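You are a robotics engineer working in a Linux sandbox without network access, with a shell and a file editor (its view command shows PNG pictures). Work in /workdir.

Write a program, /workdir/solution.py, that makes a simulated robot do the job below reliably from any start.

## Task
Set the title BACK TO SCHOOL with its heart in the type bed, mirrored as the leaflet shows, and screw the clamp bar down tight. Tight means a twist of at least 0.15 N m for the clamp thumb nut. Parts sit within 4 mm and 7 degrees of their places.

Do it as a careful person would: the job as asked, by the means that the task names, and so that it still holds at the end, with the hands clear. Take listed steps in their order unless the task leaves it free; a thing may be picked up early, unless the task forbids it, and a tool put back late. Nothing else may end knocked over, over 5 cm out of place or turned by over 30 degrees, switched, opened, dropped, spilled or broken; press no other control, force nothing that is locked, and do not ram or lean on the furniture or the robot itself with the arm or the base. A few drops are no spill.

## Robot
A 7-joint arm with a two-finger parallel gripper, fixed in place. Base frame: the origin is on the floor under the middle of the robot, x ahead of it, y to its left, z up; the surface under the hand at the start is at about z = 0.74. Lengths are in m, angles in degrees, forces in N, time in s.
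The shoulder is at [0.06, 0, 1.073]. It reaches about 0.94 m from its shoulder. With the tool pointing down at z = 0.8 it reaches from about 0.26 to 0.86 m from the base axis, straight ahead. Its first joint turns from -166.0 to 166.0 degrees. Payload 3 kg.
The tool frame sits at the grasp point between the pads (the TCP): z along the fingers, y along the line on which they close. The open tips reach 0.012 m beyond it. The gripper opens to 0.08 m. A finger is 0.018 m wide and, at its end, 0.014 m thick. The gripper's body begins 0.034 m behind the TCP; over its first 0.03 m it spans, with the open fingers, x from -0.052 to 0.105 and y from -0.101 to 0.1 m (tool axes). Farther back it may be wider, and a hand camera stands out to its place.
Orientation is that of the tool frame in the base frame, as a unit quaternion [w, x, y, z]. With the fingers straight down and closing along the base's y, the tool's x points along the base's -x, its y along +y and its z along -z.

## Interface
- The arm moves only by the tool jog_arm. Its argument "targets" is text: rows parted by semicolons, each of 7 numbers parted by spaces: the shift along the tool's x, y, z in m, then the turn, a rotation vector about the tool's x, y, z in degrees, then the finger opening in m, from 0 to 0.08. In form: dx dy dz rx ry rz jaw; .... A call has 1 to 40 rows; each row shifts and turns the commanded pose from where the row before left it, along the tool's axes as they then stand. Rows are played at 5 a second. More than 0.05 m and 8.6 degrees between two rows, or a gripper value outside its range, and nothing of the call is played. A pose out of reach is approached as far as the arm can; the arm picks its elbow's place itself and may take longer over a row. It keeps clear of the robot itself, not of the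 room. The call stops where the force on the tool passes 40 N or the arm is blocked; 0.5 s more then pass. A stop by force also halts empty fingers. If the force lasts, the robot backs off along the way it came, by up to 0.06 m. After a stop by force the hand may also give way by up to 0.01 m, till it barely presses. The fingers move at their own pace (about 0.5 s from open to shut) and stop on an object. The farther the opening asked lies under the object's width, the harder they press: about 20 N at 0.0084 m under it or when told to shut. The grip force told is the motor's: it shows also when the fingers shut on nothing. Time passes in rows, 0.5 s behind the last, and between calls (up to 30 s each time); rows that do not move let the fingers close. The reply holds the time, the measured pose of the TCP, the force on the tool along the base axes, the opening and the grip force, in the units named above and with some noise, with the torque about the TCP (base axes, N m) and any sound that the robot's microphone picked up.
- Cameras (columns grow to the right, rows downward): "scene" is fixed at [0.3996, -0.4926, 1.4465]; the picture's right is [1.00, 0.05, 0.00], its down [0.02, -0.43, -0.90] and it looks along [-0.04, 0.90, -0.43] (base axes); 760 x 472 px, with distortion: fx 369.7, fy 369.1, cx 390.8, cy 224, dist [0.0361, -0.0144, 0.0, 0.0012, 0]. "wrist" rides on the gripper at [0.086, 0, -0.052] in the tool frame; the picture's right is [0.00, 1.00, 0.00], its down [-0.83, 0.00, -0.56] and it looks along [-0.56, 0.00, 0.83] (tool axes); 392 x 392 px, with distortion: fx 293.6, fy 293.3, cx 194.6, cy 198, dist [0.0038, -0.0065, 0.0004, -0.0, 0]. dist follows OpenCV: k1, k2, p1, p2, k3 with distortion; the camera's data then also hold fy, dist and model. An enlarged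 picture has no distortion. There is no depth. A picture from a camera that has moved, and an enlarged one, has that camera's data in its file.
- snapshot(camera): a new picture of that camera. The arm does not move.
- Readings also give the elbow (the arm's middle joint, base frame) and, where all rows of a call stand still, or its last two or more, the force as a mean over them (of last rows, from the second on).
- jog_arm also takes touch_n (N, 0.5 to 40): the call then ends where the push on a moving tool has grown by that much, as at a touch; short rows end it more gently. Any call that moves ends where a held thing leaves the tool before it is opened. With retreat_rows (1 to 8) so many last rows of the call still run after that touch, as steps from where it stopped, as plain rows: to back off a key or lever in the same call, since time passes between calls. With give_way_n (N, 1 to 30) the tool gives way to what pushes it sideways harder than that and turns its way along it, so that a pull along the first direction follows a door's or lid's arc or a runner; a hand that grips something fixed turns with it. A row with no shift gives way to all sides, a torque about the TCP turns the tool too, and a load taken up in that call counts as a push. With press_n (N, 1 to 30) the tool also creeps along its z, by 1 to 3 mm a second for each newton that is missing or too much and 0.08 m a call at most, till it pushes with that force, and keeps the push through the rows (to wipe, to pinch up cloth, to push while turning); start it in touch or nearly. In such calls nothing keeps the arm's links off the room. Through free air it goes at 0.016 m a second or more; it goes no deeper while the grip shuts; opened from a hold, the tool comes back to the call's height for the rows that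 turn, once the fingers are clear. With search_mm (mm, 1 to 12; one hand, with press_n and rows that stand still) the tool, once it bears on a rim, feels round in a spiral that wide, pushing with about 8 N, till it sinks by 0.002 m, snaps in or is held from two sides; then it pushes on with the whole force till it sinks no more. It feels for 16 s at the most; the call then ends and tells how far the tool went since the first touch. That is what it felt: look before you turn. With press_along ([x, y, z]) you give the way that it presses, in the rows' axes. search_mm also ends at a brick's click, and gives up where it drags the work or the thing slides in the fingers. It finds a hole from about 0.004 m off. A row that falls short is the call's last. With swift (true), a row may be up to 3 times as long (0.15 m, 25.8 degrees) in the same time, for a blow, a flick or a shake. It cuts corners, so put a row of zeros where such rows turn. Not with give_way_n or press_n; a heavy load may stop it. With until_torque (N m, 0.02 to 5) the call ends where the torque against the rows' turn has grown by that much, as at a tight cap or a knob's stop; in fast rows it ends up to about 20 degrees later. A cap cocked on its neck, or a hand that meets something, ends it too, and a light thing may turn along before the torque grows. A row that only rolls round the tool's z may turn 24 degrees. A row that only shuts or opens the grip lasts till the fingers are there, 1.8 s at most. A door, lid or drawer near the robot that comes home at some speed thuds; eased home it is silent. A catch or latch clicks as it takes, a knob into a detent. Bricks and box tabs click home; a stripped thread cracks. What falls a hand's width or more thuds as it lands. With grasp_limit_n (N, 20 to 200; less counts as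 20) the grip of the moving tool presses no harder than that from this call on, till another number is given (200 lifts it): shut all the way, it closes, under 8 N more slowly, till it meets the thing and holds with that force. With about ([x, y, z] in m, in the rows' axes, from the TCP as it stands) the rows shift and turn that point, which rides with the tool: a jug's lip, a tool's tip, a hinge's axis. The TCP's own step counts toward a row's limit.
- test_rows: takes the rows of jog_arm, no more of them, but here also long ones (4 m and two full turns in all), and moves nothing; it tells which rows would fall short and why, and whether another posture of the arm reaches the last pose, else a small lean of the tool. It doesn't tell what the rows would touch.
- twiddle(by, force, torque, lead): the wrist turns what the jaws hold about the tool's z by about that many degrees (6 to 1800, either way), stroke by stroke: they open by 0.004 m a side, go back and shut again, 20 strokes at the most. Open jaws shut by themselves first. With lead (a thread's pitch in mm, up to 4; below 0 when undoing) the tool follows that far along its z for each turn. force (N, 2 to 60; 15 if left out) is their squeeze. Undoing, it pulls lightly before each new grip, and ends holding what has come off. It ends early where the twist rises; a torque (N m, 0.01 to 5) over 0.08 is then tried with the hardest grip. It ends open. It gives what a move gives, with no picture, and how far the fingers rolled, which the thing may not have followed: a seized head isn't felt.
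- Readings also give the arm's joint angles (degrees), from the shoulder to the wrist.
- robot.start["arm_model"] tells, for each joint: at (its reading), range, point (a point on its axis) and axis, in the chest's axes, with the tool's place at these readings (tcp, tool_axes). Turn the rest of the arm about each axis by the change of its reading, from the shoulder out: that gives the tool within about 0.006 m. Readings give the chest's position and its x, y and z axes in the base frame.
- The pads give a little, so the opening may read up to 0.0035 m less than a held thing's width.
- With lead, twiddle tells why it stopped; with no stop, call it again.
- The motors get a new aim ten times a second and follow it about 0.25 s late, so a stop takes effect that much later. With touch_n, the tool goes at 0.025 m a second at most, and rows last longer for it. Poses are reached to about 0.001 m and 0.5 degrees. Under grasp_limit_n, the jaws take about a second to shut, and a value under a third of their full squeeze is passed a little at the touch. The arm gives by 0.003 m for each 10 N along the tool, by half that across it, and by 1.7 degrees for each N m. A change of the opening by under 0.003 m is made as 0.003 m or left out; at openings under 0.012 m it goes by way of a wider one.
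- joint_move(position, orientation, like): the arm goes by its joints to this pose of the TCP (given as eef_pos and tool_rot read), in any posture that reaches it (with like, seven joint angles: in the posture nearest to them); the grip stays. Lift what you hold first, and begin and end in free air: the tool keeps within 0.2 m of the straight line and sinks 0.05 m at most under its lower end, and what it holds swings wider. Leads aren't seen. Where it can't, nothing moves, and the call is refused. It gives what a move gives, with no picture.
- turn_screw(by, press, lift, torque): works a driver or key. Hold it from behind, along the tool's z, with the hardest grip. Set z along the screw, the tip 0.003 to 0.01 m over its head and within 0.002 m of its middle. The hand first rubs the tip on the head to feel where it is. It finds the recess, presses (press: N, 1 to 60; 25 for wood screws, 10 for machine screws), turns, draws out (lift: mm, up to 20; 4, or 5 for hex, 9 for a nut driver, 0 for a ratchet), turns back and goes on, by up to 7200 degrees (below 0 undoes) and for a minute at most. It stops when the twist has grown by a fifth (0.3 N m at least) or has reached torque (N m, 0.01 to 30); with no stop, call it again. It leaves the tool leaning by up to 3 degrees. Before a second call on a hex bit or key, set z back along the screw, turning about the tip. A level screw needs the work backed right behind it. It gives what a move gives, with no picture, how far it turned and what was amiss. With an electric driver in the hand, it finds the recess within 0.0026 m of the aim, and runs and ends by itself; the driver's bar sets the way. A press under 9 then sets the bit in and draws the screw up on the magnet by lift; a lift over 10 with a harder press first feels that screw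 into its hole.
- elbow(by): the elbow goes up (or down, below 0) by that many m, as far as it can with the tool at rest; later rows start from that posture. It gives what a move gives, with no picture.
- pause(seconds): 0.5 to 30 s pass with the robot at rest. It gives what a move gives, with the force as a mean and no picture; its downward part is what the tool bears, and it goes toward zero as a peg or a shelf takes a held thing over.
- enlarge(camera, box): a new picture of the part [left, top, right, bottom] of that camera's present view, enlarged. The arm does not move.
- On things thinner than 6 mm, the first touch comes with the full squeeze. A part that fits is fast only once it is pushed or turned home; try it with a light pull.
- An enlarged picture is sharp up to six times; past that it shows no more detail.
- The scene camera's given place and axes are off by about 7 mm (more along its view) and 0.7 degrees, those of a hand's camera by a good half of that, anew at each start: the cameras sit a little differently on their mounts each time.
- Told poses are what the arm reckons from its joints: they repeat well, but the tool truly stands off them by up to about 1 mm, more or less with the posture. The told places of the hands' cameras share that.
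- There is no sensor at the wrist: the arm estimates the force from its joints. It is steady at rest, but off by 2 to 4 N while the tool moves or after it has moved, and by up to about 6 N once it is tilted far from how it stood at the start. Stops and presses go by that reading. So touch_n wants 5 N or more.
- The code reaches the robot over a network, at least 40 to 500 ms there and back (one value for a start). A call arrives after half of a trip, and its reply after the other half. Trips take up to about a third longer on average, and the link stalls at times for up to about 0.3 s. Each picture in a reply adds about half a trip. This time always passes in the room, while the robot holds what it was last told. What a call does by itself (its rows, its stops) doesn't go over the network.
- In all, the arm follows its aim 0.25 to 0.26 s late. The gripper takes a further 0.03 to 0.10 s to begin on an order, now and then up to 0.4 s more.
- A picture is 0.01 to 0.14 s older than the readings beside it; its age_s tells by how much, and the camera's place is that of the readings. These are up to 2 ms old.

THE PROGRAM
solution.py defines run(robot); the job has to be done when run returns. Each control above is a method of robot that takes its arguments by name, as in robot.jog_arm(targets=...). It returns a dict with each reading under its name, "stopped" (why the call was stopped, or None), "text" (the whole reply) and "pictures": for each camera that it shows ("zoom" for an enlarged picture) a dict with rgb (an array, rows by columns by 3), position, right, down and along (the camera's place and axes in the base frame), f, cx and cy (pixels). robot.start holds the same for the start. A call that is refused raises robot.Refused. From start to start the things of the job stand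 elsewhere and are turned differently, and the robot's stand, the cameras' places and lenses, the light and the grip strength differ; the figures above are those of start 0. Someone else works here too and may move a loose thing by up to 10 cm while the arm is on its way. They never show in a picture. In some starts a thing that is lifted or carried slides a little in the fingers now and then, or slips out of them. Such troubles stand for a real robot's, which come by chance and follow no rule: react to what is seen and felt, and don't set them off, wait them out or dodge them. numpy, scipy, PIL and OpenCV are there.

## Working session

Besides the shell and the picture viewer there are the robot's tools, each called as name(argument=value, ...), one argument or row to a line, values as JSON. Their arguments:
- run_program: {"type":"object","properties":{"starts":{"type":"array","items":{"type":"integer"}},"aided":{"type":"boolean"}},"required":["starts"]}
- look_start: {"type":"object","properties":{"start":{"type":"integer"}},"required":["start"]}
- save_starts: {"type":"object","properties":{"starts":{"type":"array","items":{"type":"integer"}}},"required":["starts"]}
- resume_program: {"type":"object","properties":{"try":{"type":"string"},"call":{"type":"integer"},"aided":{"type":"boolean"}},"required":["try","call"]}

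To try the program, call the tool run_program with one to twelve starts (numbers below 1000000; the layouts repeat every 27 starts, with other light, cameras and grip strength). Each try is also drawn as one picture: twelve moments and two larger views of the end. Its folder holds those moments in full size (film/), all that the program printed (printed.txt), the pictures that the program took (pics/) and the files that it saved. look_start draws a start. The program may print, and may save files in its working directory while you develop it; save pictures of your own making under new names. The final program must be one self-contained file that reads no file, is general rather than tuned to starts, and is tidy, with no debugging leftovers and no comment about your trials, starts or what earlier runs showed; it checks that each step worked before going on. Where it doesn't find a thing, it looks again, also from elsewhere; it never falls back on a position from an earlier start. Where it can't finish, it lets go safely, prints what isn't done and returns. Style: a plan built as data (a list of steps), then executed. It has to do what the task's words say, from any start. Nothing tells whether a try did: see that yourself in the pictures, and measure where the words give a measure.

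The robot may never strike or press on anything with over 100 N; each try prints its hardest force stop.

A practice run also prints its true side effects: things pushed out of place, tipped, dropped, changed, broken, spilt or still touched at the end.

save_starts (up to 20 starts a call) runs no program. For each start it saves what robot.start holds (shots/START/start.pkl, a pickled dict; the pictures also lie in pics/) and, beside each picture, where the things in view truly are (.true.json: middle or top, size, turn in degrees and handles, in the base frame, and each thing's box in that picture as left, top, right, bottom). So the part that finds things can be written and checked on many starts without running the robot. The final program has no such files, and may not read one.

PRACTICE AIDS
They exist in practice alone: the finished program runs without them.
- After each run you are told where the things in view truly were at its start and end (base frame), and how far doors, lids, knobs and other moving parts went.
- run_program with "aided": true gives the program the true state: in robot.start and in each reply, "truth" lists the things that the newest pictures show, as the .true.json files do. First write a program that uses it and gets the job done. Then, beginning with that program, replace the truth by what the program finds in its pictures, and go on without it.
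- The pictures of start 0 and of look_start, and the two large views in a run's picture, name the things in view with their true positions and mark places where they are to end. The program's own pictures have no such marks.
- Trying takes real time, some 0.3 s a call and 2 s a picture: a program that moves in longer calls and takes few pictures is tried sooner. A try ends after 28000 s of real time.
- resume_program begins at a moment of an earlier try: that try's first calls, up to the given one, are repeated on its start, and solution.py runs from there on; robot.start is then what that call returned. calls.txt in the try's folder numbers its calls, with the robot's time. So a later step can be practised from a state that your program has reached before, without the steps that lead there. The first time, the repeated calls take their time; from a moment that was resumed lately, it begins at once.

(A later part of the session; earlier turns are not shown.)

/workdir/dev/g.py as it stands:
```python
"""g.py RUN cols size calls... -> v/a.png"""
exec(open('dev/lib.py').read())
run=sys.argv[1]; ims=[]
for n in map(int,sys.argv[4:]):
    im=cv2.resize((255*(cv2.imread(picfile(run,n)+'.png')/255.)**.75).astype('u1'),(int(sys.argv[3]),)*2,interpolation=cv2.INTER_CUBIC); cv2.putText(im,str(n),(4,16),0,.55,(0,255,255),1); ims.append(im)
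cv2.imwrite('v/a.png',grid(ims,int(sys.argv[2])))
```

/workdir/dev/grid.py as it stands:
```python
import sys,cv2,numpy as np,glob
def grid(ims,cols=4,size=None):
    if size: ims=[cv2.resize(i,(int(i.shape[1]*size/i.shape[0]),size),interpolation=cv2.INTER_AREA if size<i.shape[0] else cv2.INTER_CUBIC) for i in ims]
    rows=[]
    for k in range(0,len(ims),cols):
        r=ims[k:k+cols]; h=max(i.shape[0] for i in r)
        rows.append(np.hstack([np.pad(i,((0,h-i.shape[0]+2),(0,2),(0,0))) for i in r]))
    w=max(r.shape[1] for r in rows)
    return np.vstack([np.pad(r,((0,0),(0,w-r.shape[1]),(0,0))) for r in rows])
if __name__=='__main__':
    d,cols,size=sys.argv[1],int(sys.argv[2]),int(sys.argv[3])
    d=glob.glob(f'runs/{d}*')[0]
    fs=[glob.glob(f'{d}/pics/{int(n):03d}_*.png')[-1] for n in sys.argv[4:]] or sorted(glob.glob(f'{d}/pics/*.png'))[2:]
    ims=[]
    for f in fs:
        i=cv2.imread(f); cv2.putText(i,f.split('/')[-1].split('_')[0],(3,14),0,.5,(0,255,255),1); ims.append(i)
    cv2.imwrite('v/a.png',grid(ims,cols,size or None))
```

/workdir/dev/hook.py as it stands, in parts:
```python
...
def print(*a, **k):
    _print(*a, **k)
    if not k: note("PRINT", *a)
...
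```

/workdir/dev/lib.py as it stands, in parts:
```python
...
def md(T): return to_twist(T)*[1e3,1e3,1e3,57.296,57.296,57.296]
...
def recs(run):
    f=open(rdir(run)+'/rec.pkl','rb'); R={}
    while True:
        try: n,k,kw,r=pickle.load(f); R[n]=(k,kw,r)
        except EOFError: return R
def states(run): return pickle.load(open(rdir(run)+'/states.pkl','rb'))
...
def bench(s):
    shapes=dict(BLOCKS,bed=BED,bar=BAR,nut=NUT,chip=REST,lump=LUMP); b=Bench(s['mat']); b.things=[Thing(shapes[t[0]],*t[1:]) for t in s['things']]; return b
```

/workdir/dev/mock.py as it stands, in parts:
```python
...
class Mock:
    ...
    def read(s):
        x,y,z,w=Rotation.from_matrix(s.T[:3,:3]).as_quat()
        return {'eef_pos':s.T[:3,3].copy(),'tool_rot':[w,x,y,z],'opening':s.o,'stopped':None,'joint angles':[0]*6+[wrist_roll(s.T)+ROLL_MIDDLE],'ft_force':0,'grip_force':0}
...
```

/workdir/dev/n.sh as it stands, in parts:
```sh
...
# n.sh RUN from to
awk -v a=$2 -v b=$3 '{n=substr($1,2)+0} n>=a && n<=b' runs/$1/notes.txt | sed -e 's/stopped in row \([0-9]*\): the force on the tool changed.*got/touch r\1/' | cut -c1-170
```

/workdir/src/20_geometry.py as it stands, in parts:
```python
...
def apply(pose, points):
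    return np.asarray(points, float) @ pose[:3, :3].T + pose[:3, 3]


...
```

```bash
cd /workdir && python3 dev/g.py 027_start195 3 420 405 408 418 421 424 448 && cat src/30_vision.py src/20_geometry.py src/00_head.py
```

```text
# --------------------------------------------------------------------------------------
# Pictures, and fitting a shape's edges to them
# --------------------------------------------------------------------------------------


class View:
    """An undistorted picture with the pose of the camera that took it."""

    def __init__(self, picture, correction=np.eye(4), cast=0.0):
        self.rgb = np.asarray(picture["rgb"])
        self.size = np.array(self.rgb.shape[1::-1])
        self.f = picture["f"]
        self.centre = np.array([picture["cx"], picture["cy"]]) - 0.5
        u, _, v = np.linalg.svd(np.array([picture[k] for k in ("right", "down", "along")]).T)
        self.told = pose_of(picture["position"], u @ v)
        self.pose = self.told @ correction
        self.tool = self.told @ inv(CAMERA_MOUNT)
        self.smooth = cv2.GaussianBlur(self.rgb.astype(np.float32), (0, 0), 0.7)
        logs = np.log(self.smooth + 8)
        self.redness = logs[..., 0] - logs[..., 1]
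        self.warmth = logs[..., 1] - logs[..., 2] + 0.12 * (logs[..., 1] - np.log(200)) - cast
        self.red = self.redness > 0.58
        self.teal = (self.redness < -0.15) & (self.smooth[..., 1] > 30)
        self.brass = (self.warmth > 0.62) & ~self.red
        self.wood = (self.warmth > 0.21) & ~self.red & ~self.brass
        self.warm = self.red | self.brass | self.wood
        self.glare = self.smooth[..., 1] > max(190, 0.93 * self.smooth[..., 1].max())
        self.screens = []  # boxes (pose, low, high) that hide whatever lies behind them

    def behind(self, boxes):
        """The same view with more screens."""
        view = copy.copy(self)
        view.screens = self.screens + boxes
        return view

    @property
    def eye(self):
        return self.pose[:3, 3]

    def project(self, points):
        local = (np.asarray(points, float) - self.eye) @ self.pose[:3, :3]
        return local[..., :2] / np.maximum(local[..., 2:], 1e-3) * self.f + self.centre

    def onto_plane(self, pixels, point, normal=Z):
        flat = (np.asarray(pixels, float) - self.centre) / self.f
        rays = flat @ self.pose[:3, :2].T + self.pose[:3, 2]
        return self.eye + rays * (np.dot(point - self.eye, normal) / (rays @ normal))[..., None]

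    def frames(self, points):
        pixels = self.project(points)
        return ((pixels >= 3) & (pixels < self.size - 3)).all(1)

    def shows(self, points):
        points = np.atleast_2d(points)
        shown = self.frames(points)
        for pose, low, high in self.screens:
            back = inv(pose)
            shown &= ~behind_box(apply(back, points), apply(back, self.eye), low, high)
        return shown

    def outline(self, boxes):
        """The mask of the pixels that these boxes cover."""
        mask = np.zeros(self.rgb.shape[:2], np.uint8)
        for pose, low, high in boxes:
            pixels = np.clip(self.project(apply(pose, box_corners(low, high))), -2e4, 2e4)
            cv2.fillConvexPoly(mask, cv2.convexHull(np.round(pixels).astype(np.int32)), 1)
        return mask > 0

    def scale(self, point):
        """Pixels per metre at a point."""
        return self.f / max(0.02, np.dot(point - self.eye, self.pose[:3, 2]))


def sample(image, pixels):
    pixels = pixels.astype(np.float32)
    return cv2.remap(image, pixels[..., 0], pixels[..., 1], cv2.INTER_LINEAR, borderMode=cv2.BORDER_REPLICATE)


def blobs(mask, least=1):
    """The pixels (column, row) of each connected part of a mask, largest first."""
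    count, labels, stats, _ = cv2.connectedComponentsWithStats(mask.astype(np.uint8))
    order = sorted(range(1, count), key=lambda k: -stats[k, cv2.CC_STAT_AREA])
    return [np.argwhere(labels == k)[:, ::-1] for k in order if stats[k, cv2.CC_STAT_AREA] >= least]


class EdgeSearch:
    """What a view shows near one kind of a shape's lines: colour steps, dark grooves or the borders of red."""

    KINDS = ("edges", "grooves", "borders")

    def __init__(self, view, shape, pose, reach, kind):
        points, tangents = getattr(shape, kind)(apply(inv(pose), view.eye))
        shown = view.shows(apply(pose, points))
        self.view, self.points = view, points[shown]
        if not shown.any():
            return
        world = apply(pose, self.points)
        self.scales = view.f / ((world - view.eye) @ view.pose[:3, 2])
        self.pixels = view.project(world)
        along = unit(view.project(world + 1e-4 * tangents[shown] @ pose[:3, :3].T) - self.pixels)
        self.across = along[:, ::-1] * [1, -1]
        half = int(np.clip(reach * np.median(self.scales), 3, 80)) + 4
        offsets = np.arange(-half, half + 1.0)
        line = self.pixels[:, None] + self.across[:, None] * offsets[:, None]
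        colours = np.mean([sample(view.smooth, line + k * along[:, None]) for k in (-3, -1.5, 0, 1.5, 3)], axis=0)
        if kind == "grooves":
            width = max(0.8, 0.3 * MM * np.median(self.scales))
            step = np.maximum(0, np.diff(gaussian_filter1d(colours.sum(2), width), 2) * (1 + width**2))
        else:
            step = norm(colours[:, 2:] - colours[:, :-2], axis=2)
        before, here, after = step[:, :-2], step[:, 1:-1], step[:, 2:]
        peak = (here >= before) & (here > after) & (here > 0.2 * maximum_filter1d(here, 11))
        if kind == "borders":
            redness = sample(view.redness, line)
            inside, outside = redness[:, 4:], redness[:, :-4]
            peak &= (inside > 0.45) & (outside < 0.6) & (inside > outside + 0.15)
        faint = 2.0 + 0.03 * colours.mean(axis=(1, 2))[:, None]
        strength = np.where(peak, here**2 / (here**2 + faint**2) * np.minimum(here / (8 * faint), 1) ** 0.5, 0)
        at = offsets[2:-2] + 0.5 * (before - after) / np.where(peak, before - 2 * here + after, -1e9)
        best = np.argsort(-strength, axis=1)[:, :8]
        self.strength = np.take_along_axis(strength, best, 1)
        self.at = np.take_along_axis(at, best, 1)

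    def offsets(self, pose):
        return ((self.view.project(apply(pose, self.points)) - self.pixels) * self.across).sum(1)

    def match(self, pose, spread):
        """For each sample: how far off its edge lies, in pixels, and how surely there is one."""
        gaps = self.at - self.offsets(pose)[:, None]
        width = np.maximum(spread * self.scales, 0.8)[:, None]
        weights = self.strength * np.exp(-0.5 * (gaps / width) ** 2)
        total = weights.sum(1)
        return (weights * gaps).sum(1) / (total + 1e-9), total / (total + 0.12)

    def slopes(self, pose):
        here = self.offsets(pose)
        return np.column_stack([(self.offsets(pose @ nudge) - here) / 1e-5 for nudge in NUDGES])


NUDGES = [from_twist(1e-5 * row) for row in np.eye(6)]


def fit_edges(views, shape, pose, doubt, spreads):
    """Moves a shape from a guessed pose until its edges lie on those in the views.

    doubt tells how far off the guess may be (mm along, then degrees about, the shape's axes);
    spreads tells, round by round, how far from its edge a sample may lie (mm).
    Returns the pose and the share of the shape's edges that the views bear out.
    """
    guess = pose
    stiffness = np.diag(1 / np.r_[np.multiply(doubt[:3], MM), np.radians(doubt[3:])] ** 2)
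    support = 0.0
    for spread in np.multiply(spreads, MM):
        searches = [EdgeSearch(view, shape, pose, 3 * spread, kind) for view in views for kind in EdgeSearch.KINDS]
        searches = [search for search in searches if len(search.points)]
        if sum(len(search.points) for search in searches) < 20:
            return pose, 0.0
        slopes = [search.slopes(pose) for search in searches]
        for _ in range(5):
            matrix, pull, sureness = stiffness.copy(), stiffness @ to_twist(inv(pose) @ guess), []
            for search, slope in zip(searches, slopes):
                gap, sure = search.match(pose, spread)
                weight = sure / np.maximum(spread * search.scales, 1.0) ** 2
                matrix += slope.T @ (slope * weight[:, None])
                pull += slope.T @ (gap * weight)
                sureness.append(sure)
            pose = pose @ from_twist(np.linalg.solve(matrix, pull))
            support = float(np.concatenate(sureness).mean())
    return pose, support


def best_fit(views, shape, guesses, doubt, spreads):
    return max((fit_edges(views, shape, guess, doubt, spreads) for guess in guesses), key=lambda fit: fit[1])


# --------------------------------------------------------------------------------------
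# Poses (4 x 4 matrices) and boxes
# --------------------------------------------------------------------------------------


def pose_of(position=(0, 0, 0), rotation=None):
    pose = np.eye(4)
    pose[:3, 3] = position
    if rotation is not None:
        pose[:3, :3] = rotation
    return pose


def turn(axis, degrees):
    return Rotation.from_rotvec(np.radians(degrees) * np.asarray(axis, float)).as_matrix()


def from_twist(twist):
    return pose_of(twist[:3], Rotation.from_rotvec(twist[3:]).as_matrix())


def to_twist(pose):
    return np.r_[pose[:3, 3], Rotation.from_matrix(pose[:3, :3]).as_rotvec()]


def apply(pose, points):
    return np.asarray(points, float) @ pose[:3, :3].T + pose[:3, 3]


def shifted(pose, shift):
    return pose_of(shift) @ pose


def unit(vectors):
    return vectors / np.maximum(norm(vectors, axis=-1, keepdims=True), 1e-12)


def heading(vector):
    return np.degrees(np.arctan2(vector[1], vector[0]))


def wrap(angle, period=360.0):
    return (angle + period / 2) % period - period / 2


def angle_between(a, b):
    return np.degrees(np.arctan2(norm(np.cross(a, b)), np.dot(a, b)))


def swing(a, b):
    """The shortest rotation that takes direction a to direction b."""
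    return turn(unit(np.cross(a, b)), angle_between(a, b))


def levelled(pose, within):
    """The pose set upright if it leans by less than so many degrees."""
    if angle_between(pose[:3, 2], Z) > within:
        return pose
    return pose_of(pose[:3, 3], swing(pose[:3, 2], Z) @ pose[:3, :3])


def box_edges(low, high):
    """The twelve edges of a box, each with the normals of the two faces that meet there."""
    bounds, axes = np.array([low, high], float), np.eye(3)
    for along, i, j in itertools.product(range(3), (0, 1), (0, 1)):
        a, b = (along + 1) % 3, (along + 2) % 3
        ends = bounds.copy()
        ends[:, a], ends[:, b] = bounds[i, a], bounds[j, b]
        yield ends, axes[a] * (2 * i - 1), axes[b] * (2 * j - 1)


def box_corners(low, high):
    return np.array(list(itertools.product(*zip(low, high))), float)


def box_distance(points, low, high):
    return norm(np.maximum(0, np.maximum(np.subtract(low, points), np.subtract(points, high))), axis=-1)


def behind_box(points, eye, low, high):
    """Tells for each point whether the box hides it from the eye."""
    way = eye - points
    way = np.where(np.abs(way) < 1e-9, 1e-9, way)
    a, b = (np.asarray(low) - points) / way, (np.asarray(high) - points) / way
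    return np.maximum(np.minimum(a, b).max(1), 0) < np.minimum(np.maximum(a, b).min(1), 1)


def along_lines(lines, spacing, trim=0.0):
    """Sample points on straight lines, and the direction of the line at each."""
    points, tangents = [np.zeros((0, 3))], [np.zeros((0, 3))]
    for a, b in np.asarray(lines, float):
        length, way = norm(b - a), unit(b - a)
        count = max(1, round((length - 2 * trim) / spacing))
        at = trim + (np.arange(count) + 0.5) / count * (length - 2 * trim)
        points.append(a + at[:, None] * way)
        tangents.append(np.tile(way, (count, 1)))
    return np.vstack(points), np.vstack(tangents)


def along_circle(centre, radius, count):
    angle = np.linspace(0, 2 * np.pi, count, endpoint=False)
    outward = np.c_[np.cos(angle), np.sin(angle), np.zeros(count)]
    return centre + radius * outward, np.cross(Z, outward)


def joined(*samples):
    return np.vstack([s[0] for s in samples]), np.vstack([s[1] for s in samples])


def box_gaps(first, second):
    """How far each box (pose, low, high) of one list is at least from each of another; below 0 they overlap."""
    def unpack(boxes):
        poses, lows, highs = (np.array(column) for column in zip(*boxes))
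        axes = poses[:, :3, :3].transpose(0, 2, 1)
        return poses[:, :3, 3] + np.einsum("nk,nki->ni", (lows + highs) / 2, axes), axes, (highs - lows) / 2

    (centre_a, axes_a, half_a), (centre_b, axes_b, half_b) = unpack(first), unpack(second)
    apart = centre_b[None] - centre_a[:, None]
    gaps = norm(apart, axis=2) - norm(half_a, axis=1)[:, None] - norm(half_b, axis=1)
    i, j = np.nonzero(gaps < 0.04)
    crosses = np.cross(axes_a[i, :, None], axes_b[j, None]).reshape(-1, 9, 3)
    ways = np.concatenate([axes_a[i], axes_b[j], unit(crosses + 1e-6 * Z)], axis=1)
    spans = np.concatenate([axes_a[i] * half_a[i, :, None], axes_b[j] * half_b[j, :, None]], axis=1)
    reach = np.abs(ways @ spans.transpose(0, 2, 1)).sum(2)
    gaps[i, j] = (np.abs(np.einsum("nwi,ni->nw", ways, apart[i, j])) - reach).max(1)
    return gaps


HALF_TURN = pose_of(rotation=turn(Z, 180))


"""Sets BACK (heart) TO / SCHOOL, mirrored, in the type bed, lays the clamp bar on and screws it down.

The hand camera finds every part by fitting its known shape to the picture. Each part is measured again
just before it is taken, in the fingers over the bed, and after it has been let go. PLAN, at the end of
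the file, lists the steps.
"""

import copy
import itertools
from dataclasses import dataclass

import cv2
import numpy as np
from numpy.linalg import inv, norm
from scipy.ndimage import gaussian_filter1d, maximum_filter1d
from scipy.optimize import linprog
from scipy.spatial.transform import Rotation

MM = 0.001
X, Y, Z = np.eye(3)

# --------------------------------------------------------------------------------------
# The robot (lengths in m, angles in degrees)
# --------------------------------------------------------------------------------------

CAMERA_MOUNT = np.array([[0, -0.826797, -0.5625, 0.08635],  # the hand camera's told pose in the tool frame
                         [1, 0, 0, 0],
                         [0, -0.5625, 0.826797, -0.0519],
                         [0, 0, 0, 1]])
CAMERA_SLANT = 34.2  # between its line of sight and the fingers
SHOULDER = np.array([0.06, 0.0, 1.073])
WRIST_BEHIND, WRIST_ASIDE = 0.207, 0.088  # where the wrist joint lies from the grasp point
ROLL_MIDDLE = -45.0  # the middle of the last joint's range
NEAREST = 0.33  # how near the shoulder's upright axis the tool may travel
LONGEST_STRETCH = 0.716  # from the shoulder to the wrist
PITCH_RANGE = (-25, 45)  # how far the tool may lean about the line on which the fingers close
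JAW_OPEN, JAW_LOOKING, JAW_RAKING = 0.08, 0.07, 0.012
STROKE = 66.0  # how far a nut is turned in one grip
TABLE = 0.74
```

View /workdir/v/a.png

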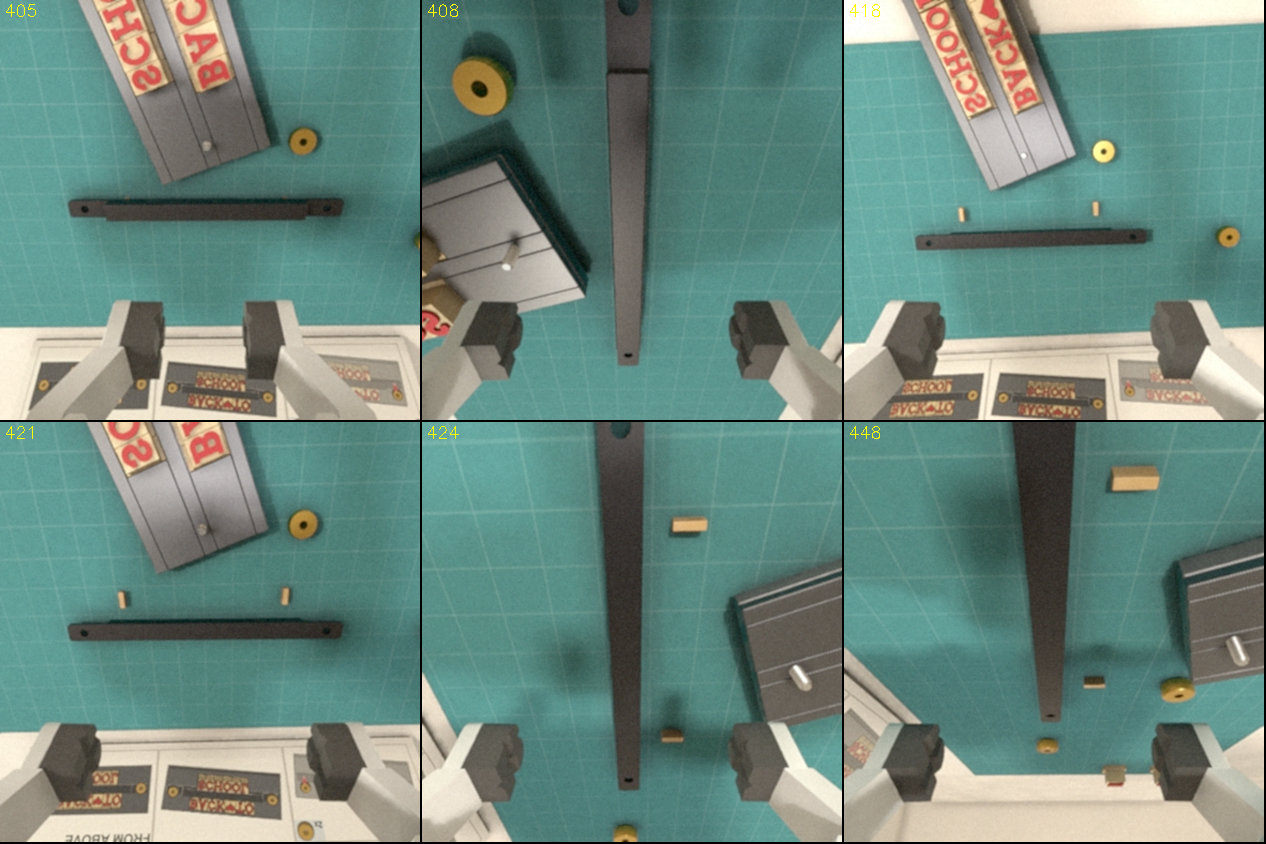

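```bash
cd /workdir && awk '/===== 9 /{p=1} /===== 10 /{p=0} p' runs/027_start194/notes.txt | sed -e 's/the force on the tool changed.*got/touch/' | cut -c1-170; echo; awk '/===== 18 /{p=1} /===== 20 /{p=0} p' runs/027_start194/notes.txt | sed -e 's/the force on the tool changed.*got/touch/' | cut -c1-170
```

```text
#177 ===== 9 set T in the long pocket robot 280s real 448s
#178 grasp False [-7.68 -0.8  18.03] [ 0.26 -0.1  -0.96] 0.03273 0.6047
#181 examine T@[720.1 207.6 748.9] yaw -100.0 tilt 88.8 m 0.85 unread [ 1.11 -0.16  0.93  0.46 -2.47  0.12]
#182 grasp False [-10.42  -2.23  16.4 ] [ 0.17 -0.2  -0.96] 0.03078 0.5819
#185 shut 0.0234 0.024 39.2 [-0.54  0.47  0.82 -0.04 -0.16 -0.26]
#187 set down [665.92 243.51 770.78] [ 0.71 -0.   -0.71]
#189 down [-1.79 -0.06  2.01  0.23 -0.05 -0.1 ] None [-1.0, -0.2, 0.7]
#193 grasp False [-1.29  0.   21.39] [ 0. -0. -1.] 0.036 0.5718
#196 examine T@[667.  235.9 755.7] yaw -69.4 tilt 89.2 m 0.86 [-2.   -0.44  5.38 -1.05 35.44  0.42]
#197 grasp False [-6.36 -0.   20.52] [-0.42 -0.   -0.91] 0.036 0.5646
#199 stopped: stopped in row 2: the force on the tool passed its limit at 55 N (the readings are from after the stop); the commanded pose is now the measured one
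#199 PRINT set T in the long pocket: the arm was stopped (stopped in row 2: the force on the tool passed its limit at 55 N (the readings are from after the stop); the com
#201 grasp False [-4.07  0.   17.43] [-0.09 -0.   -1.  ] 0.036 0.5688
#204 examine T@[666.9 235.6 755.6] yaw -75.0 tilt 89.2 m 0.88 [ 0.12 -0.09  0.24  0.08  0.03 -0.08]
#205 grasp False [-4.08 -0.   17.43] [-0.09 -0.   -1.  ] 0.036 0.569
#208 shut 0.023 0.024 39.1 [-0.08 -0.09 -0.46  0.06 -0.2  -0.06]
#210 set down [666.28 241.19 768.2 ] [ 0.71 -0.   -0.71]
#212 stopped: stopped in row 14: touch
#212 down [-0.2  -0.13 -0.66  0.02  0.15 -0.1 ] stopped in row 14: touch [1.1, 1.4, -1.6]
#216 grasp True [-1.55  0.   20.  ] [ 0. -0. -1.] 0.036 0.5739
#219 examine T@[668.8 230.8 755.3] yaw 123.2 tilt 90.5 m 0.86 unread [-0.03  0.48  9.38 -0.33 90.55 -0.04]
#220 grasp False [-6.54 -0.   20.37] [-0.42  0.   -0.91] 0.0276 0.5668
#222 stopped: stopped in row 2: the force on the tool passed its limit at 60 N (the readings are from after the stop); the commanded pose is now the measured one
#222 PRINT set T in the long pocket: the arm was stopped (stopped in row 2: the force on the tool passed its limit at 60 N (the readings are from after the stop); the com
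#224 grasp False [-4.18 -0.   17.34] [-0.09  0.   -1.  ] 0.036 0.5703
#227 examine T@[668.3 230.8 755.5] yaw -81.7 tilt 89.3 m 0.88 [ 0.05 -0.41 -0.08  0.11 -1.28  0.21]
#228 grasp False [-4.08 -0.   17.43] [-0.09  0.   -1.  ] 0.036 0.5691
#231 shut 0.023 0.024 39 [-0.48  0.34 -0.1   0.16 -0.2  -0.03]
#233 set down [666.28 241.21 767.66] [ 0.71 -0.   -0.71]
#235 stopped: stopped in row 14: touch
#235 down [-0.12  0.09 -0.15  0.03 -0.1  -0.02] stopped in row 14: touch [0.8, 1.6, -2.0]
#239 grasp True [-1.55  0.   20.  ] [ 0. -0. -1.] 0.036 0.5736
#242 examine T@[668.2 230.6 755.4] yaw 130.8 tilt 90.6 m 0.85 unread [-0.37  0.15  9.53 -0.25 90.57 -0.28]
#243 grasp False [-6.54  0.   20.36] [-0.42  0.01 -0.91] 0.0276 0.5664
#247 shut 0.023 0.024 38.7 [-0.35 -0.09  0.29  0.22 -0.03  0.15]
#249 set down [651.61 230.22 770.16] [ 0.71  0.   -0.71]
#251 stopped: stopped in row 13: touch
#251 down [ 0.79  0.51 -1.18  0.07  0.06  0.09] stopped in row 13: touch [1.9, -0.7, -3.2]
#255 grasp False [ 0.   0.  19.5] [ 0. -0. -1.] 0.036 0.555
#258 examine T@[650.7 232.2 758. ] yaw -78.9 tilt 1.2 m 0.88 [-5.11 -0.01  0.5   0.27  1.22  1.19]
#259 grasp True [-1.55  0.   20.  ] [ 0.02  0.   -1.  ] 0.036 0.5543
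#263 shut 0.023 0.024 38.8 [-0.54 -0.29  0.04  0.23  0.16  0.06]
#268 bed [ 0.34  0.14 -0.31 -0.03 -0.02 -0.06] 0.8045
#269 in hand [ 1.36 -0.15  0.39 -0.3  -2.28 -0.22] 0.6988 0.023
#270 settle 0 [ 0.02 -0.11  0.9  -0.29  0.02 -0.2 ] 0.1516
#271 lower 0.7 [-0.82  0.12 -0.03  0.19  0.07  0.19] [-1.4, -0.8, 0.1]
#272 slide [-0.5  -0.71  0.46  0.19  0.07  0.19] [0.7, -0.5, -0.9]
#276 placed T [-0.42 -0.23  0.15 -0.05 -1.13  0.21] 0.8296

#447 ===== 18 lay the clamp bar on robot 757s real 1006s
#451 grasp True [22.  0. 18.] [-0.  0. -1.] 0.028 0.6057
#453 examine bar@[482.8 537.  760. ] yaw -44.7 tilt 0.2 m 0.80 [ 0.86  0.25 -0.01  0.    0.19  0.18]
#454 grasp True [22.  0. 18.] [-0.  0. -1.] 0.028 0.6057
#457 shut 0.0154 0.016 38.7 [-0.4   0.77  0.29  0.04  0.11 -0.18]
#461 bed [-0.94  0.7   1.15  0.02 -0.01  0.03] 0.8779
#462 in hand [ 0.74 -0.28 10.   -0.09 -1.82  0.25] 0.7641 0.0154
#464 stopped: stopped in row 3: touch
#464 PRINT lay the clamp bar on: the arm was stopped (stopped in row 3: touch)
#466 set down [ 99.37 437.45 752.31] [-0.03 -0.   -1.  ]
#468 stopped: stopped in row 9: touch
#468 down [-0.12 -0.12 -5.59  0.    0.27 -0.25] stopped in row 9: touch [0.5, 0.8, 1.1]
#474 steel [np.float64(0.69), np.float64(0.69)] bed@[325.2 403.8 758.2] yaw -135.5 tilt 1.6 m 0.69
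#477 study [ 1.03 -0.54 -0.82 -0.06  0.03 -0.01] [ 0.08  0.   -2.23  0.16 -0.58  0.  ] 0.7584
#481 grasp True [22.  0. 18.] [ 0. -0. -1.] 0.028 0.3999
#483 examine bar@[114.9 452.3 746.9] yaw -135.6 tilt 0.2 m 0.80 [-0.42  0.45  0.37 -0.    0.18 -0.36]
#484 grasp True [22.  0. 18.] [ 0. -0. -1.] 0.028 0.3996
#487 shut 0.0154 0.016 38.9 [ 0.04  0.24  0.63 -0.02  0.36  0.14]
#491 bed [-0.8   0.7   0.76  0.02 -0.01 -0.05] 0.8764
#492 in hand [ 1.68  0.18  8.5  -0.1  -3.13  0.04] 0.7461 0.0154
#494 stopped: stopped in row 3: touch
#494 PRINT lay the clamp bar on: the arm was stopped (stopped in row 3: touch)
#496 set down [ 99.31 437.92 752.47] [-0.05 -0.   -1.  ]
#498 stopped: stopped in row 9: touch
#498 down [-0.8  -0.73 -5.77 -0.1   0.04  0.  ] stopped in row 9: touch [-0.1, -0.2, -1.7]
#504 steel [np.float64(0.71), np.float64(0.72)] bed@[325.1 403.6 758.2] yaw -135.4 tilt 1.6 m 0.72
#507 study [ 0.82 -1.07 -0.66 -0.04 -0.04  0.04] [ 0.08 -0.   -2.13  0.14 -0.63  0.  ] 0.7623
#511 grasp True [22.  0. 18.] [ 0. -0. -1.] 0.028 0.3999
#513 examine bar@[115.5 453.1 746.8] yaw -135.3 tilt 0.2 m 0.79 [-0.83 -0.35  0.31 -0.    0.18  0.09]
#514 grasp True [22.  0. 18.] [ 0. -0. -1.] 0.028 0.4005
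#517 shut 0.0154 0.016 38.8 [ 0.36  1.02  0.    0.04 -0.11  0.17]
#521 bed [-0.94  0.99  0.76  0.04  0.    0.08] 0.8687
#522 in hand [ 2.51  0.31  4.89 -0.01 -4.9  -0.13] 0.7709 0.0154
#524 settle 0 [ 0.62  0.11 -0.13  0.22  0.37 -0.13] 2.016
#525 settle 1 [-0.15 -0.59 -0.64 -0.31  0.15 -0.14] 2.239
#526 settle 2 [-0.48  0.54 -1.01 -0.36 -0.    0.01] 1.871
#527 settle 3 [ 0.42 -0.1  -0.01  0.24  0.   -0.17] 1.199
#528 settle 4 [-0.89  0.61 -0.26  0.29 -0.1  -0.17] 2.53
#529 settle 5 [ 0.3  -0.38  0.21 -0.07 -0.12 -0.  ] 1.092
#530 lower 21.37 [ 0.26  0.36 20.81 -0.07  0.12  0.01] [-0.9, -1.2, -2.5]
#533 ===== 19 seat the clamp bar robot 903s real 1150s
#536 steel [np.float64(0.72), np.float64(0.73)] bed@[325.2 404.1 758.3] yaw -135.5 tilt 1.5 m 0.73
#539 study [ 0.71 -0.66 -0.52 -0.03 -0.09  0.01] [ 0.07  0.   -1.9   0.17 -0.72  0.  ] 0.8001
#541 bar [0.4  0.07 1.17 0.4  1.17 0.94] 0.7854
```

```bash
cd /workdir && awk '/===== 22 /{p=1} /===== 23 /{p=0} p' runs/027_start197/notes.txt | sed -e 's/the force on the tool changed.*got/touch/' | cut -c1-170 | head -24; echo; awk '/===== 7 /{p=1} /===== 8 /{p=0} p' runs/027_start212/notes.txt | sed -e 's/the force on the tool changed.*got/touch/' | cut -c1-170 | head -20
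```

```text
#475 ===== 22 start the left nut robot 854s real 1092s
#476 grasp False [-0.27  0.   14.23] [ 0.26  0.   -0.97] 0.034 0.7144
#479 examine nut@[684.9 560.9 751.2] yaw -0.0 tilt 1.1 m 0.90 [ 1.25 -0.56 -0.29  0.26 -1.07 -0.  ]
#480 grasp False [-0.27  0.   14.23] [ 0.26 -0.   -0.97] 0.034 0.715
#483 shut 0.0212 0.022 23.2 [ 0.16 -1.25  0.3   0.05  0.   -0.17]
#485 set down [621.91 496.12 759.97] [ 0.26  0.   -0.97]
#487 stopped: stopped in row 13: touch
#487 down [ 0.13 -0.46 -0.28  0.    0.    0.  ] stopped in row 13: touch [-0.2, 0.0, 3.8]
#491 grasp True [ 0.   0.  14.5] [-0. -0. -1.] 0.034 0.6701
#494 examine nut@[622.  495.7 751.5] yaw 59.9 tilt 1.0 m 0.91 [-0.14 -0.91  0.01 -0.56 -0.9  29.7 ]
#495 grasp True [ 0.   0.  14.5] [-0. -0. -1.] 0.034 0.6698
#497 stopped: stopped in row 9: touch
#498 PRINT start the left nut: the fingers met something on their way in
#499 grasp True [-0.   0.  14.5] [-0.  0. -1.] 0.034 0.6698
#502 examine nut@[622.1 495.8 751.6] yaw -30.0 tilt 0.3 m 0.91 [  0.09  -0.     0.06  -0.04  -0.38 -89.92]
#503 grasp True [-0.   0.  14.5] [ 0. -0. -1.] 0.034 0.6699
#506 shut 0.0212 0.022 22.9 [ 1.18 -0.49 -0.01 -0.   -0.   -0.03]
#510 bed [ 1.94  1.04  0.25 -0.01 -0.02  0.1 ] 0.8626
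#511 in hand [-0.6   0.05 -0.2   0.32  0.57 -0.02] 0.8442 0.0212
#512 stud [ 0.01  0.1  -0.    0.   -0.    0.  ]
#513 settle 0 [ 0.45  0.19  0.39 -0.22  0.15 -0.  ] 1.204
#514 settle 1 [ 0.65  0.11 -0.71  0.25  0.08 -0.01] 1.688
#515 settle 2 [-0.05  0.26 -0.01  0.25  0.08 -0.01] 0.493
#516 stopped: stopped in row 7: touch

#118 ===== 7 set K in the long pocket robot 221s real 363s
#119 grasp True [-1.05  0.   20.  ] [ 0.  0. -1.] 0.036 0.3426
#122 examine K@[465.4 -79.6 751.8] yaw 110.8 tilt 0.6 m 0.86 [-0.39  0.57 -0.27  0.15  0.62 -0.04]
#123 grasp True [-1.05 -0.   20.  ] [-0. -0. -1.] 0.036 0.3425
#127 shut 0 0.024 22.6 [ 0.18 -0.08 -0.05  0.16  0.03 -0.33]
#129 PRINT set K in the long pocket: the fingers did not shut on the K
#130 grasp True [-1.05 -0.   20.  ] [ 0.  0. -1.] 0.036 0.3425
#132 gone K@[465.4 -79.7 751.8] yaw 110.8 tilt 0.0 m 0.87
#133 identify K@[461.9 -18.1 751.5] yaw 112.4 tilt 0.6 m 0.86
#137 grasp True [-1.05  0.   20.  ] [-0. -0. -1.] 0.036 0.332
#140 examine K@[461.7 -17.3 751.4] yaw 112.5 tilt 0.1 m 0.89 [ 0.73 -0.21 -0.12  0.11 -0.07  0.09]
#141 grasp True [-1.05  0.   20.  ] [ 0. -0. -1.] 0.036 0.3319
#144 shut 0.0233 0.024 29.9 [-0.08 -0.22 -0.37 -0.06 -0.1   0.18]
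#148 bed [-0.97  0.03  0.41  0.02 -0.1   0.07] 0.8357
#149 in hand [ 0.11 -0.08  0.08 -0.06 -0.81  0.01] 0.6715 0.0233
#150 settle 0 [ 0.04 -0.35  0.05 -0.02  0.01  0.13] 1.69
#151 settle 1 [ 0.24 -0.45  0.05 -0.02  0.01  0.13] 2.142
#152 settle 2 [ 0.23 -0.55  0.35 -0.02  0.01  0.13] 2.599
#153 settle 3 [-0.16 -0.35  0.04 -0.02  0.01  0.13] 1.692
#154 settle 4 [-0.06  0.15 -0.05 -0.02  0.01  0.13] 0.7824
```

```bash
cd /workdir && cat > dev/t41.py <<'EOF'
exec(open('dev/lib.py').read())
run=sys.argv[1]
R=recs(run)
for k in map(int,sys.argv[2:]):
    n,kw,r=R[k]
    if 'eef_pos' in r:
        w,x,y,z=r['tool_rot']; M=Rotation.from_quat([x,y,z,w]).as_matrix()
        print(k,n,len(kw.get('targets','').split(';')),'rows',np.array(r['eef_pos'])*1000,'x',M[:,0],'z',M[:,2],'F',r['ft_force'],'T',r['ft_torque'],r['opening'],r['joint angles'])
        if r['stopped']: print('   ',kw['targets'][:400]); print('   ',r['text'][:300])
    else: print(k,n)
S=states(run); b=bench(S[9]); print('mat',md(b.mat))
for t in b.things:
    if not t.placed: print(t.shape.name,t.middle*1000,apply(inv(b.mat),t.middle)*1000)
EOF
python3 dev/t41.py 027_start194 193 194 195 196 197 198 199 218 221 222 241 244 245 | cut -c1-420; python3 dev/g.py 027_start194 3 420 196 219 242 462 492 522
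```

```text
193 test_rows
194 jog_arm 10 rows [667.7 234.2 824.2] x [ 0.15 -0.99 -0.  ] z [-0.  0. -1.] F [0.3, -0.6, -0.8] T [0.01, 0.07, 0.02] 0.0704 [27.3, 37.2, -6.6, 103.5, 6.4, 39.7, -81.8]
195 enlarge
196 enlarge
197 test_rows
198 jog_arm 9 rows [673.  202.5 816.6] x [ 0.15 -0.89 -0.42] z [-0.07  0.42 -0.91] F [-2.9, -0.1, 0.2] T [-0.02, -0.09, -0.19] 0.0704 [8.2, 37.9, 6.5, 104.7, 32.9, 40.8, -112.3]
199 jog_arm 3 rows [672.2 207.7 805.5] x [ 0.15 -0.9  -0.42] z [-0.07  0.41 -0.91] F [-2.9, -0.7, 1.0] T [0.07, -0.06, -0.2] 0.0365 [8.6, 39.3, 6.8, 104.2, 32.9, 39.7, -112.2]
    -0.000003 -0.000027 0.030044 0.014569 -0.029493 -0.088378 0.036000; 0.000000 0.000000 0.000000 0.000000 -0.000000 0.000000 0.036000; 0.000000 0.000000 0.000000 0.000000 -0.000000 0.000000 0.036000
    clock: 333.6
eef_pos: [0.6722, 0.2077, 0.8055]
tool_rot: [-0.137, 0.747, -0.629, -0.163]
ft_force: [-2.9, -0.7, 1.0]
ft_torque: [0.07, -0.06, -0.2]
opening: 0.0365
grip_force: 0.0
joint angles: [8.6, 39.3, 6.8, 104.2, 32.9, 39.7, -112.2]
elbow: [0.3191, 0.0489, 1.2659]
joints allow a turn about the 
218 enlarge
221 jog_arm 30 rows [675.6 197.6 816. ] x [ 0.16 -0.89 -0.42] z [-0.08  0.41 -0.91] F [-2.4, -0.5, 0.8] T [0.0, -0.12, -0.33] 0.0701 [18.5, 38.5, -5.5, 103.0, 41.6, 45.4, -117.5]
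222 jog_arm 3 rows [676.7 202.  806.2] x [ 0.16 -0.9  -0.41] z [-0.07  0.4  -0.91] F [-2.1, 1.0, -0.4] T [-0.06, -0.06, -0.17] 0.0275 [19.0, 39.8, -5.4, 102.4, 41.3, 44.0, -116.9]
    -0.000025 0.000058 0.029875 0.055188 -0.071905 -0.031462 0.027600; 0.000000 0.000000 0.000000 0.000000 -0.000000 -0.000000 0.027600; 0.000000 0.000000 0.000000 0.000000 -0.000000 -0.000000 0.027600
    clock: 384.5
eef_pos: [0.6767, 0.202, 0.8062]
tool_rot: [-0.132, 0.749, -0.629, -0.16]
ft_force: [-2.1, 1.0, -0.4]
ft_torque: [-0.06, -0.06, -0.17]
opening: 0.0275
grip_force: 0.1
joint angles: [19.0, 39.8, -5.4, 102.4, 41.3, 44.0, -116.9]
elbow: [0.3129, 0.0789, 1.2629]
joints allow a turn about th
241 enlarge
244 jog_arm 30 rows [675.  197.5 816.2] x [ 0.16 -0.89 -0.43] z [-0.08  0.42 -0.9 ] F [-2.7, -0.7, -0.1] T [0.03, 0.03, -0.21] 0.0701 [30.4, 40.3, -19.4, 102.0, 52.1, 50.7, -123.0]
245 jog_arm 3 rows [672.5 209.7 789.1] x [ 0.16 -0.89 -0.43] z [-0.08  0.42 -0.9 ] F [-2.1, 0.0, -0.1] T [-0.01, 0.06, -0.19] 0.0275 [30.1, 43.3, -17.5, 100.9, 53.6, 48.4, -123.7]
mat [474.74 530.9  740.    -0.     0.   -44.88]
E [167.53 689.11 757.5 ] [-329.31 -104.69   17.5 ]
O [122.33 631.11 755.09] [-320.41 -177.68   15.09]
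N [213.88 734.26 758.09] [-328.34  -39.99   18.09]
H [504.35 120.84 752.72] [ 310.35 -269.65   12.72]
O [657.5  162.93 755.79] [ 389.16 -131.75   15.79]
nut [540.77 402.9  751.5 ] [137.11 -44.1   11.5 ]
T [720.21 208.54 749.58] [401.4  -55.19   9.58]
O [332.28 558.57 759.66] [-120.47  -80.92   19.67]
S [554.56 545.05 758.1 ] [46.57 66.35 18.1 ]
C [503.37 440.94 757.5 ] [ 83.77 -43.54  17.5 ]
nut [475.89 613.22 751.5 ] [-57.27  59.14  11.5 ]
L [365.99 733.88 760.43] [-220.29   67.08   20.43]
bed [325.91 403.28 758.48] [ -15.39 -195.45   18.48]
bar [482.   537.43 759.99] [ 0.54  9.74 19.99]
```

View /workdir/v/a.png

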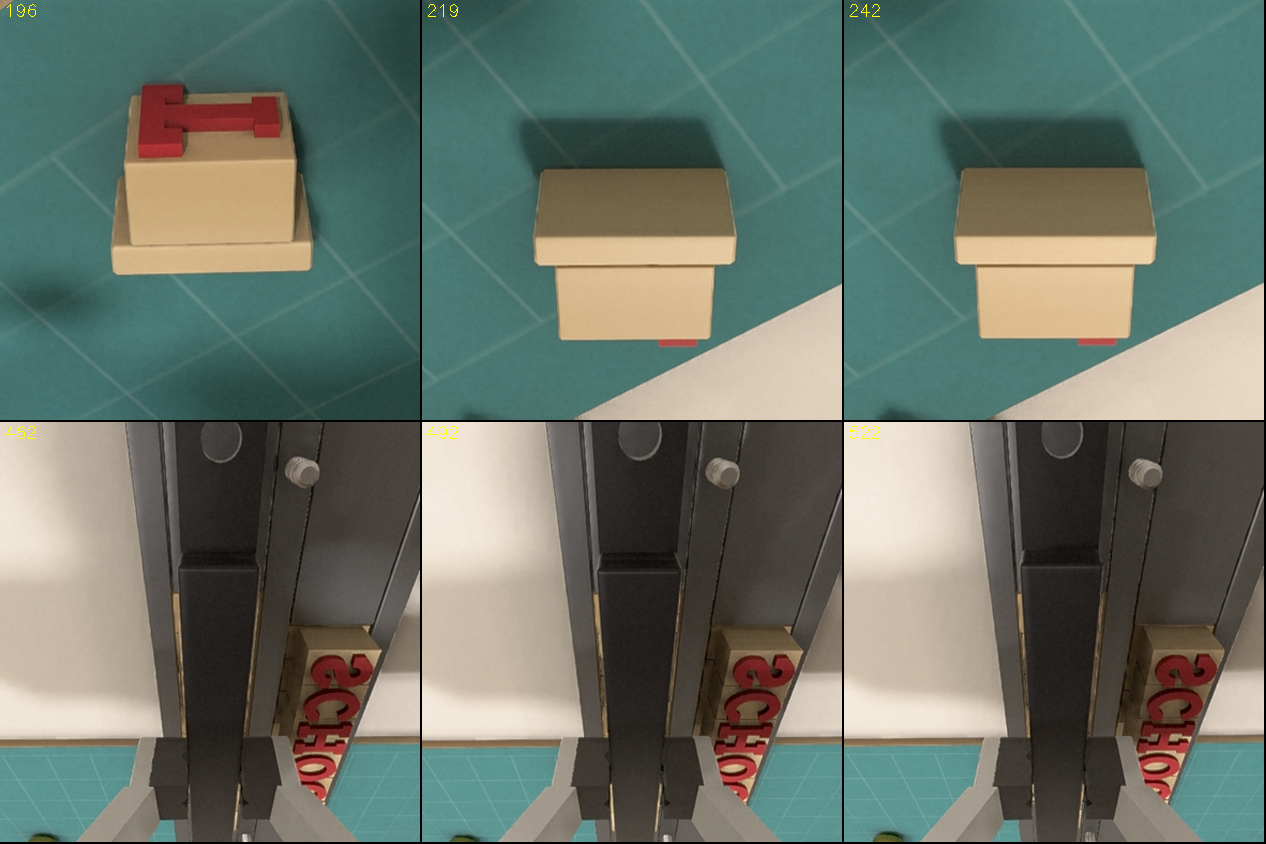

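```bash
cd /workdir && python3 - <<'EOF'
exec(open('dev/lib.py').read())
R=recs('027_start194')
print(R[199][2]['text']); print([k for k in R[199][2]])
import os
print(sorted(os.listdir('runs/027_start194')), sorted(os.listdir('runs/027_start194/film')))
print([f for f in sorted(os.listdir('runs/027_start194/pics')) if 'zoom' not in f][:20])
EOF
sed -n 197,200p runs/027_start194/calls.txt | cut -c1-300; grep -l "passed its limit" runs/*/notes.txt
```

```text
clock: 333.6
eef_pos: [0.6722, 0.2077, 0.8055]
tool_rot: [-0.137, 0.747, -0.629, -0.163]
ft_force: [-2.9, -0.7, 1.0]
ft_torque: [0.07, -0.06, -0.2]
opening: 0.0365
grip_force: 0.0
joint angles: [8.6, 39.3, 6.8, 104.2, 32.9, 39.7, -112.2]
elbow: [0.3191, 0.0489, 1.2659]
joints allow a turn about the tool's z of: [240.0, -150.0]
chest position: [-0.0001, -0.0001, 1.0729]
chest axes: [[1.0, 0.0, 0.0], [0.0, 1.0, 0.0], [0.0, 0.0, 1.0]]
stops so far: 1, the hardest at 55 N
stopped in row 2: the force on the tool passed its limit at 55 N (the readings are from after the stop); the commanded pose is now the measured one
['stopped', 'text', 'clock', 'eef_pos', 'tool_rot', 'ft_force', 'ft_torque', 'opening', 'grip_force', 'joint angles', 'elbow', "joints allow a turn about the tool's z of", 'chest position', 'chest axes', 'stops so far', 'stopped in row 2', 'truth']
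['calls.txt', 'film', 'film.png', 'notes.txt', 'pics', 'printed.txt', 'rec.pkl', 'solution.py', 'states.pkl'] ['00_0s.png', '01_41s.png', '02_98s.png', '03_143s.png', '04_209s.png', '05_298s.png', '06_473s.png', '07_651s.png', '08_805s.png', '09_943s.png', '10_1178s.png', '11_1344s.png']
['000_scene.json', '000_scene.png', '000_wrist.json', '000_wrist.png', '001_wrist.json', '001_wrist.png']
197 330.1 s test_rows
198 332.6 s jog_arm
199 333.6 s jog_arm
200 335.7 s jog_arm
runs/017_start2/notes.txt
runs/020_start2/notes.txt
runs/021_start17/notes.txt
runs/024_start130/notes.txt
runs/027_start194/notes.txt
```

```bash
cd /workdir
python3 - <<'EOF'
import cv2,numpy as np
a=cv2.imread('runs/027_start194/film/05_298s.png'); b=cv2.imread('runs/027_start194/pics/000_scene.png'); print(a.shape,b.shape)
a=cv2.resize(a,(1100,int(a.shape[0]*1100/a.shape[1])),interpolation=cv2.INTER_CUBIC)
b=cv2.resize(b[200:472,330:760],(1100,696),interpolation=cv2.INTER_CUBIC)
cv2.imwrite('v/a.png',np.vstack([a,b]))
EOF
```

```text
(400, 640, 3) (472, 760, 3)
```

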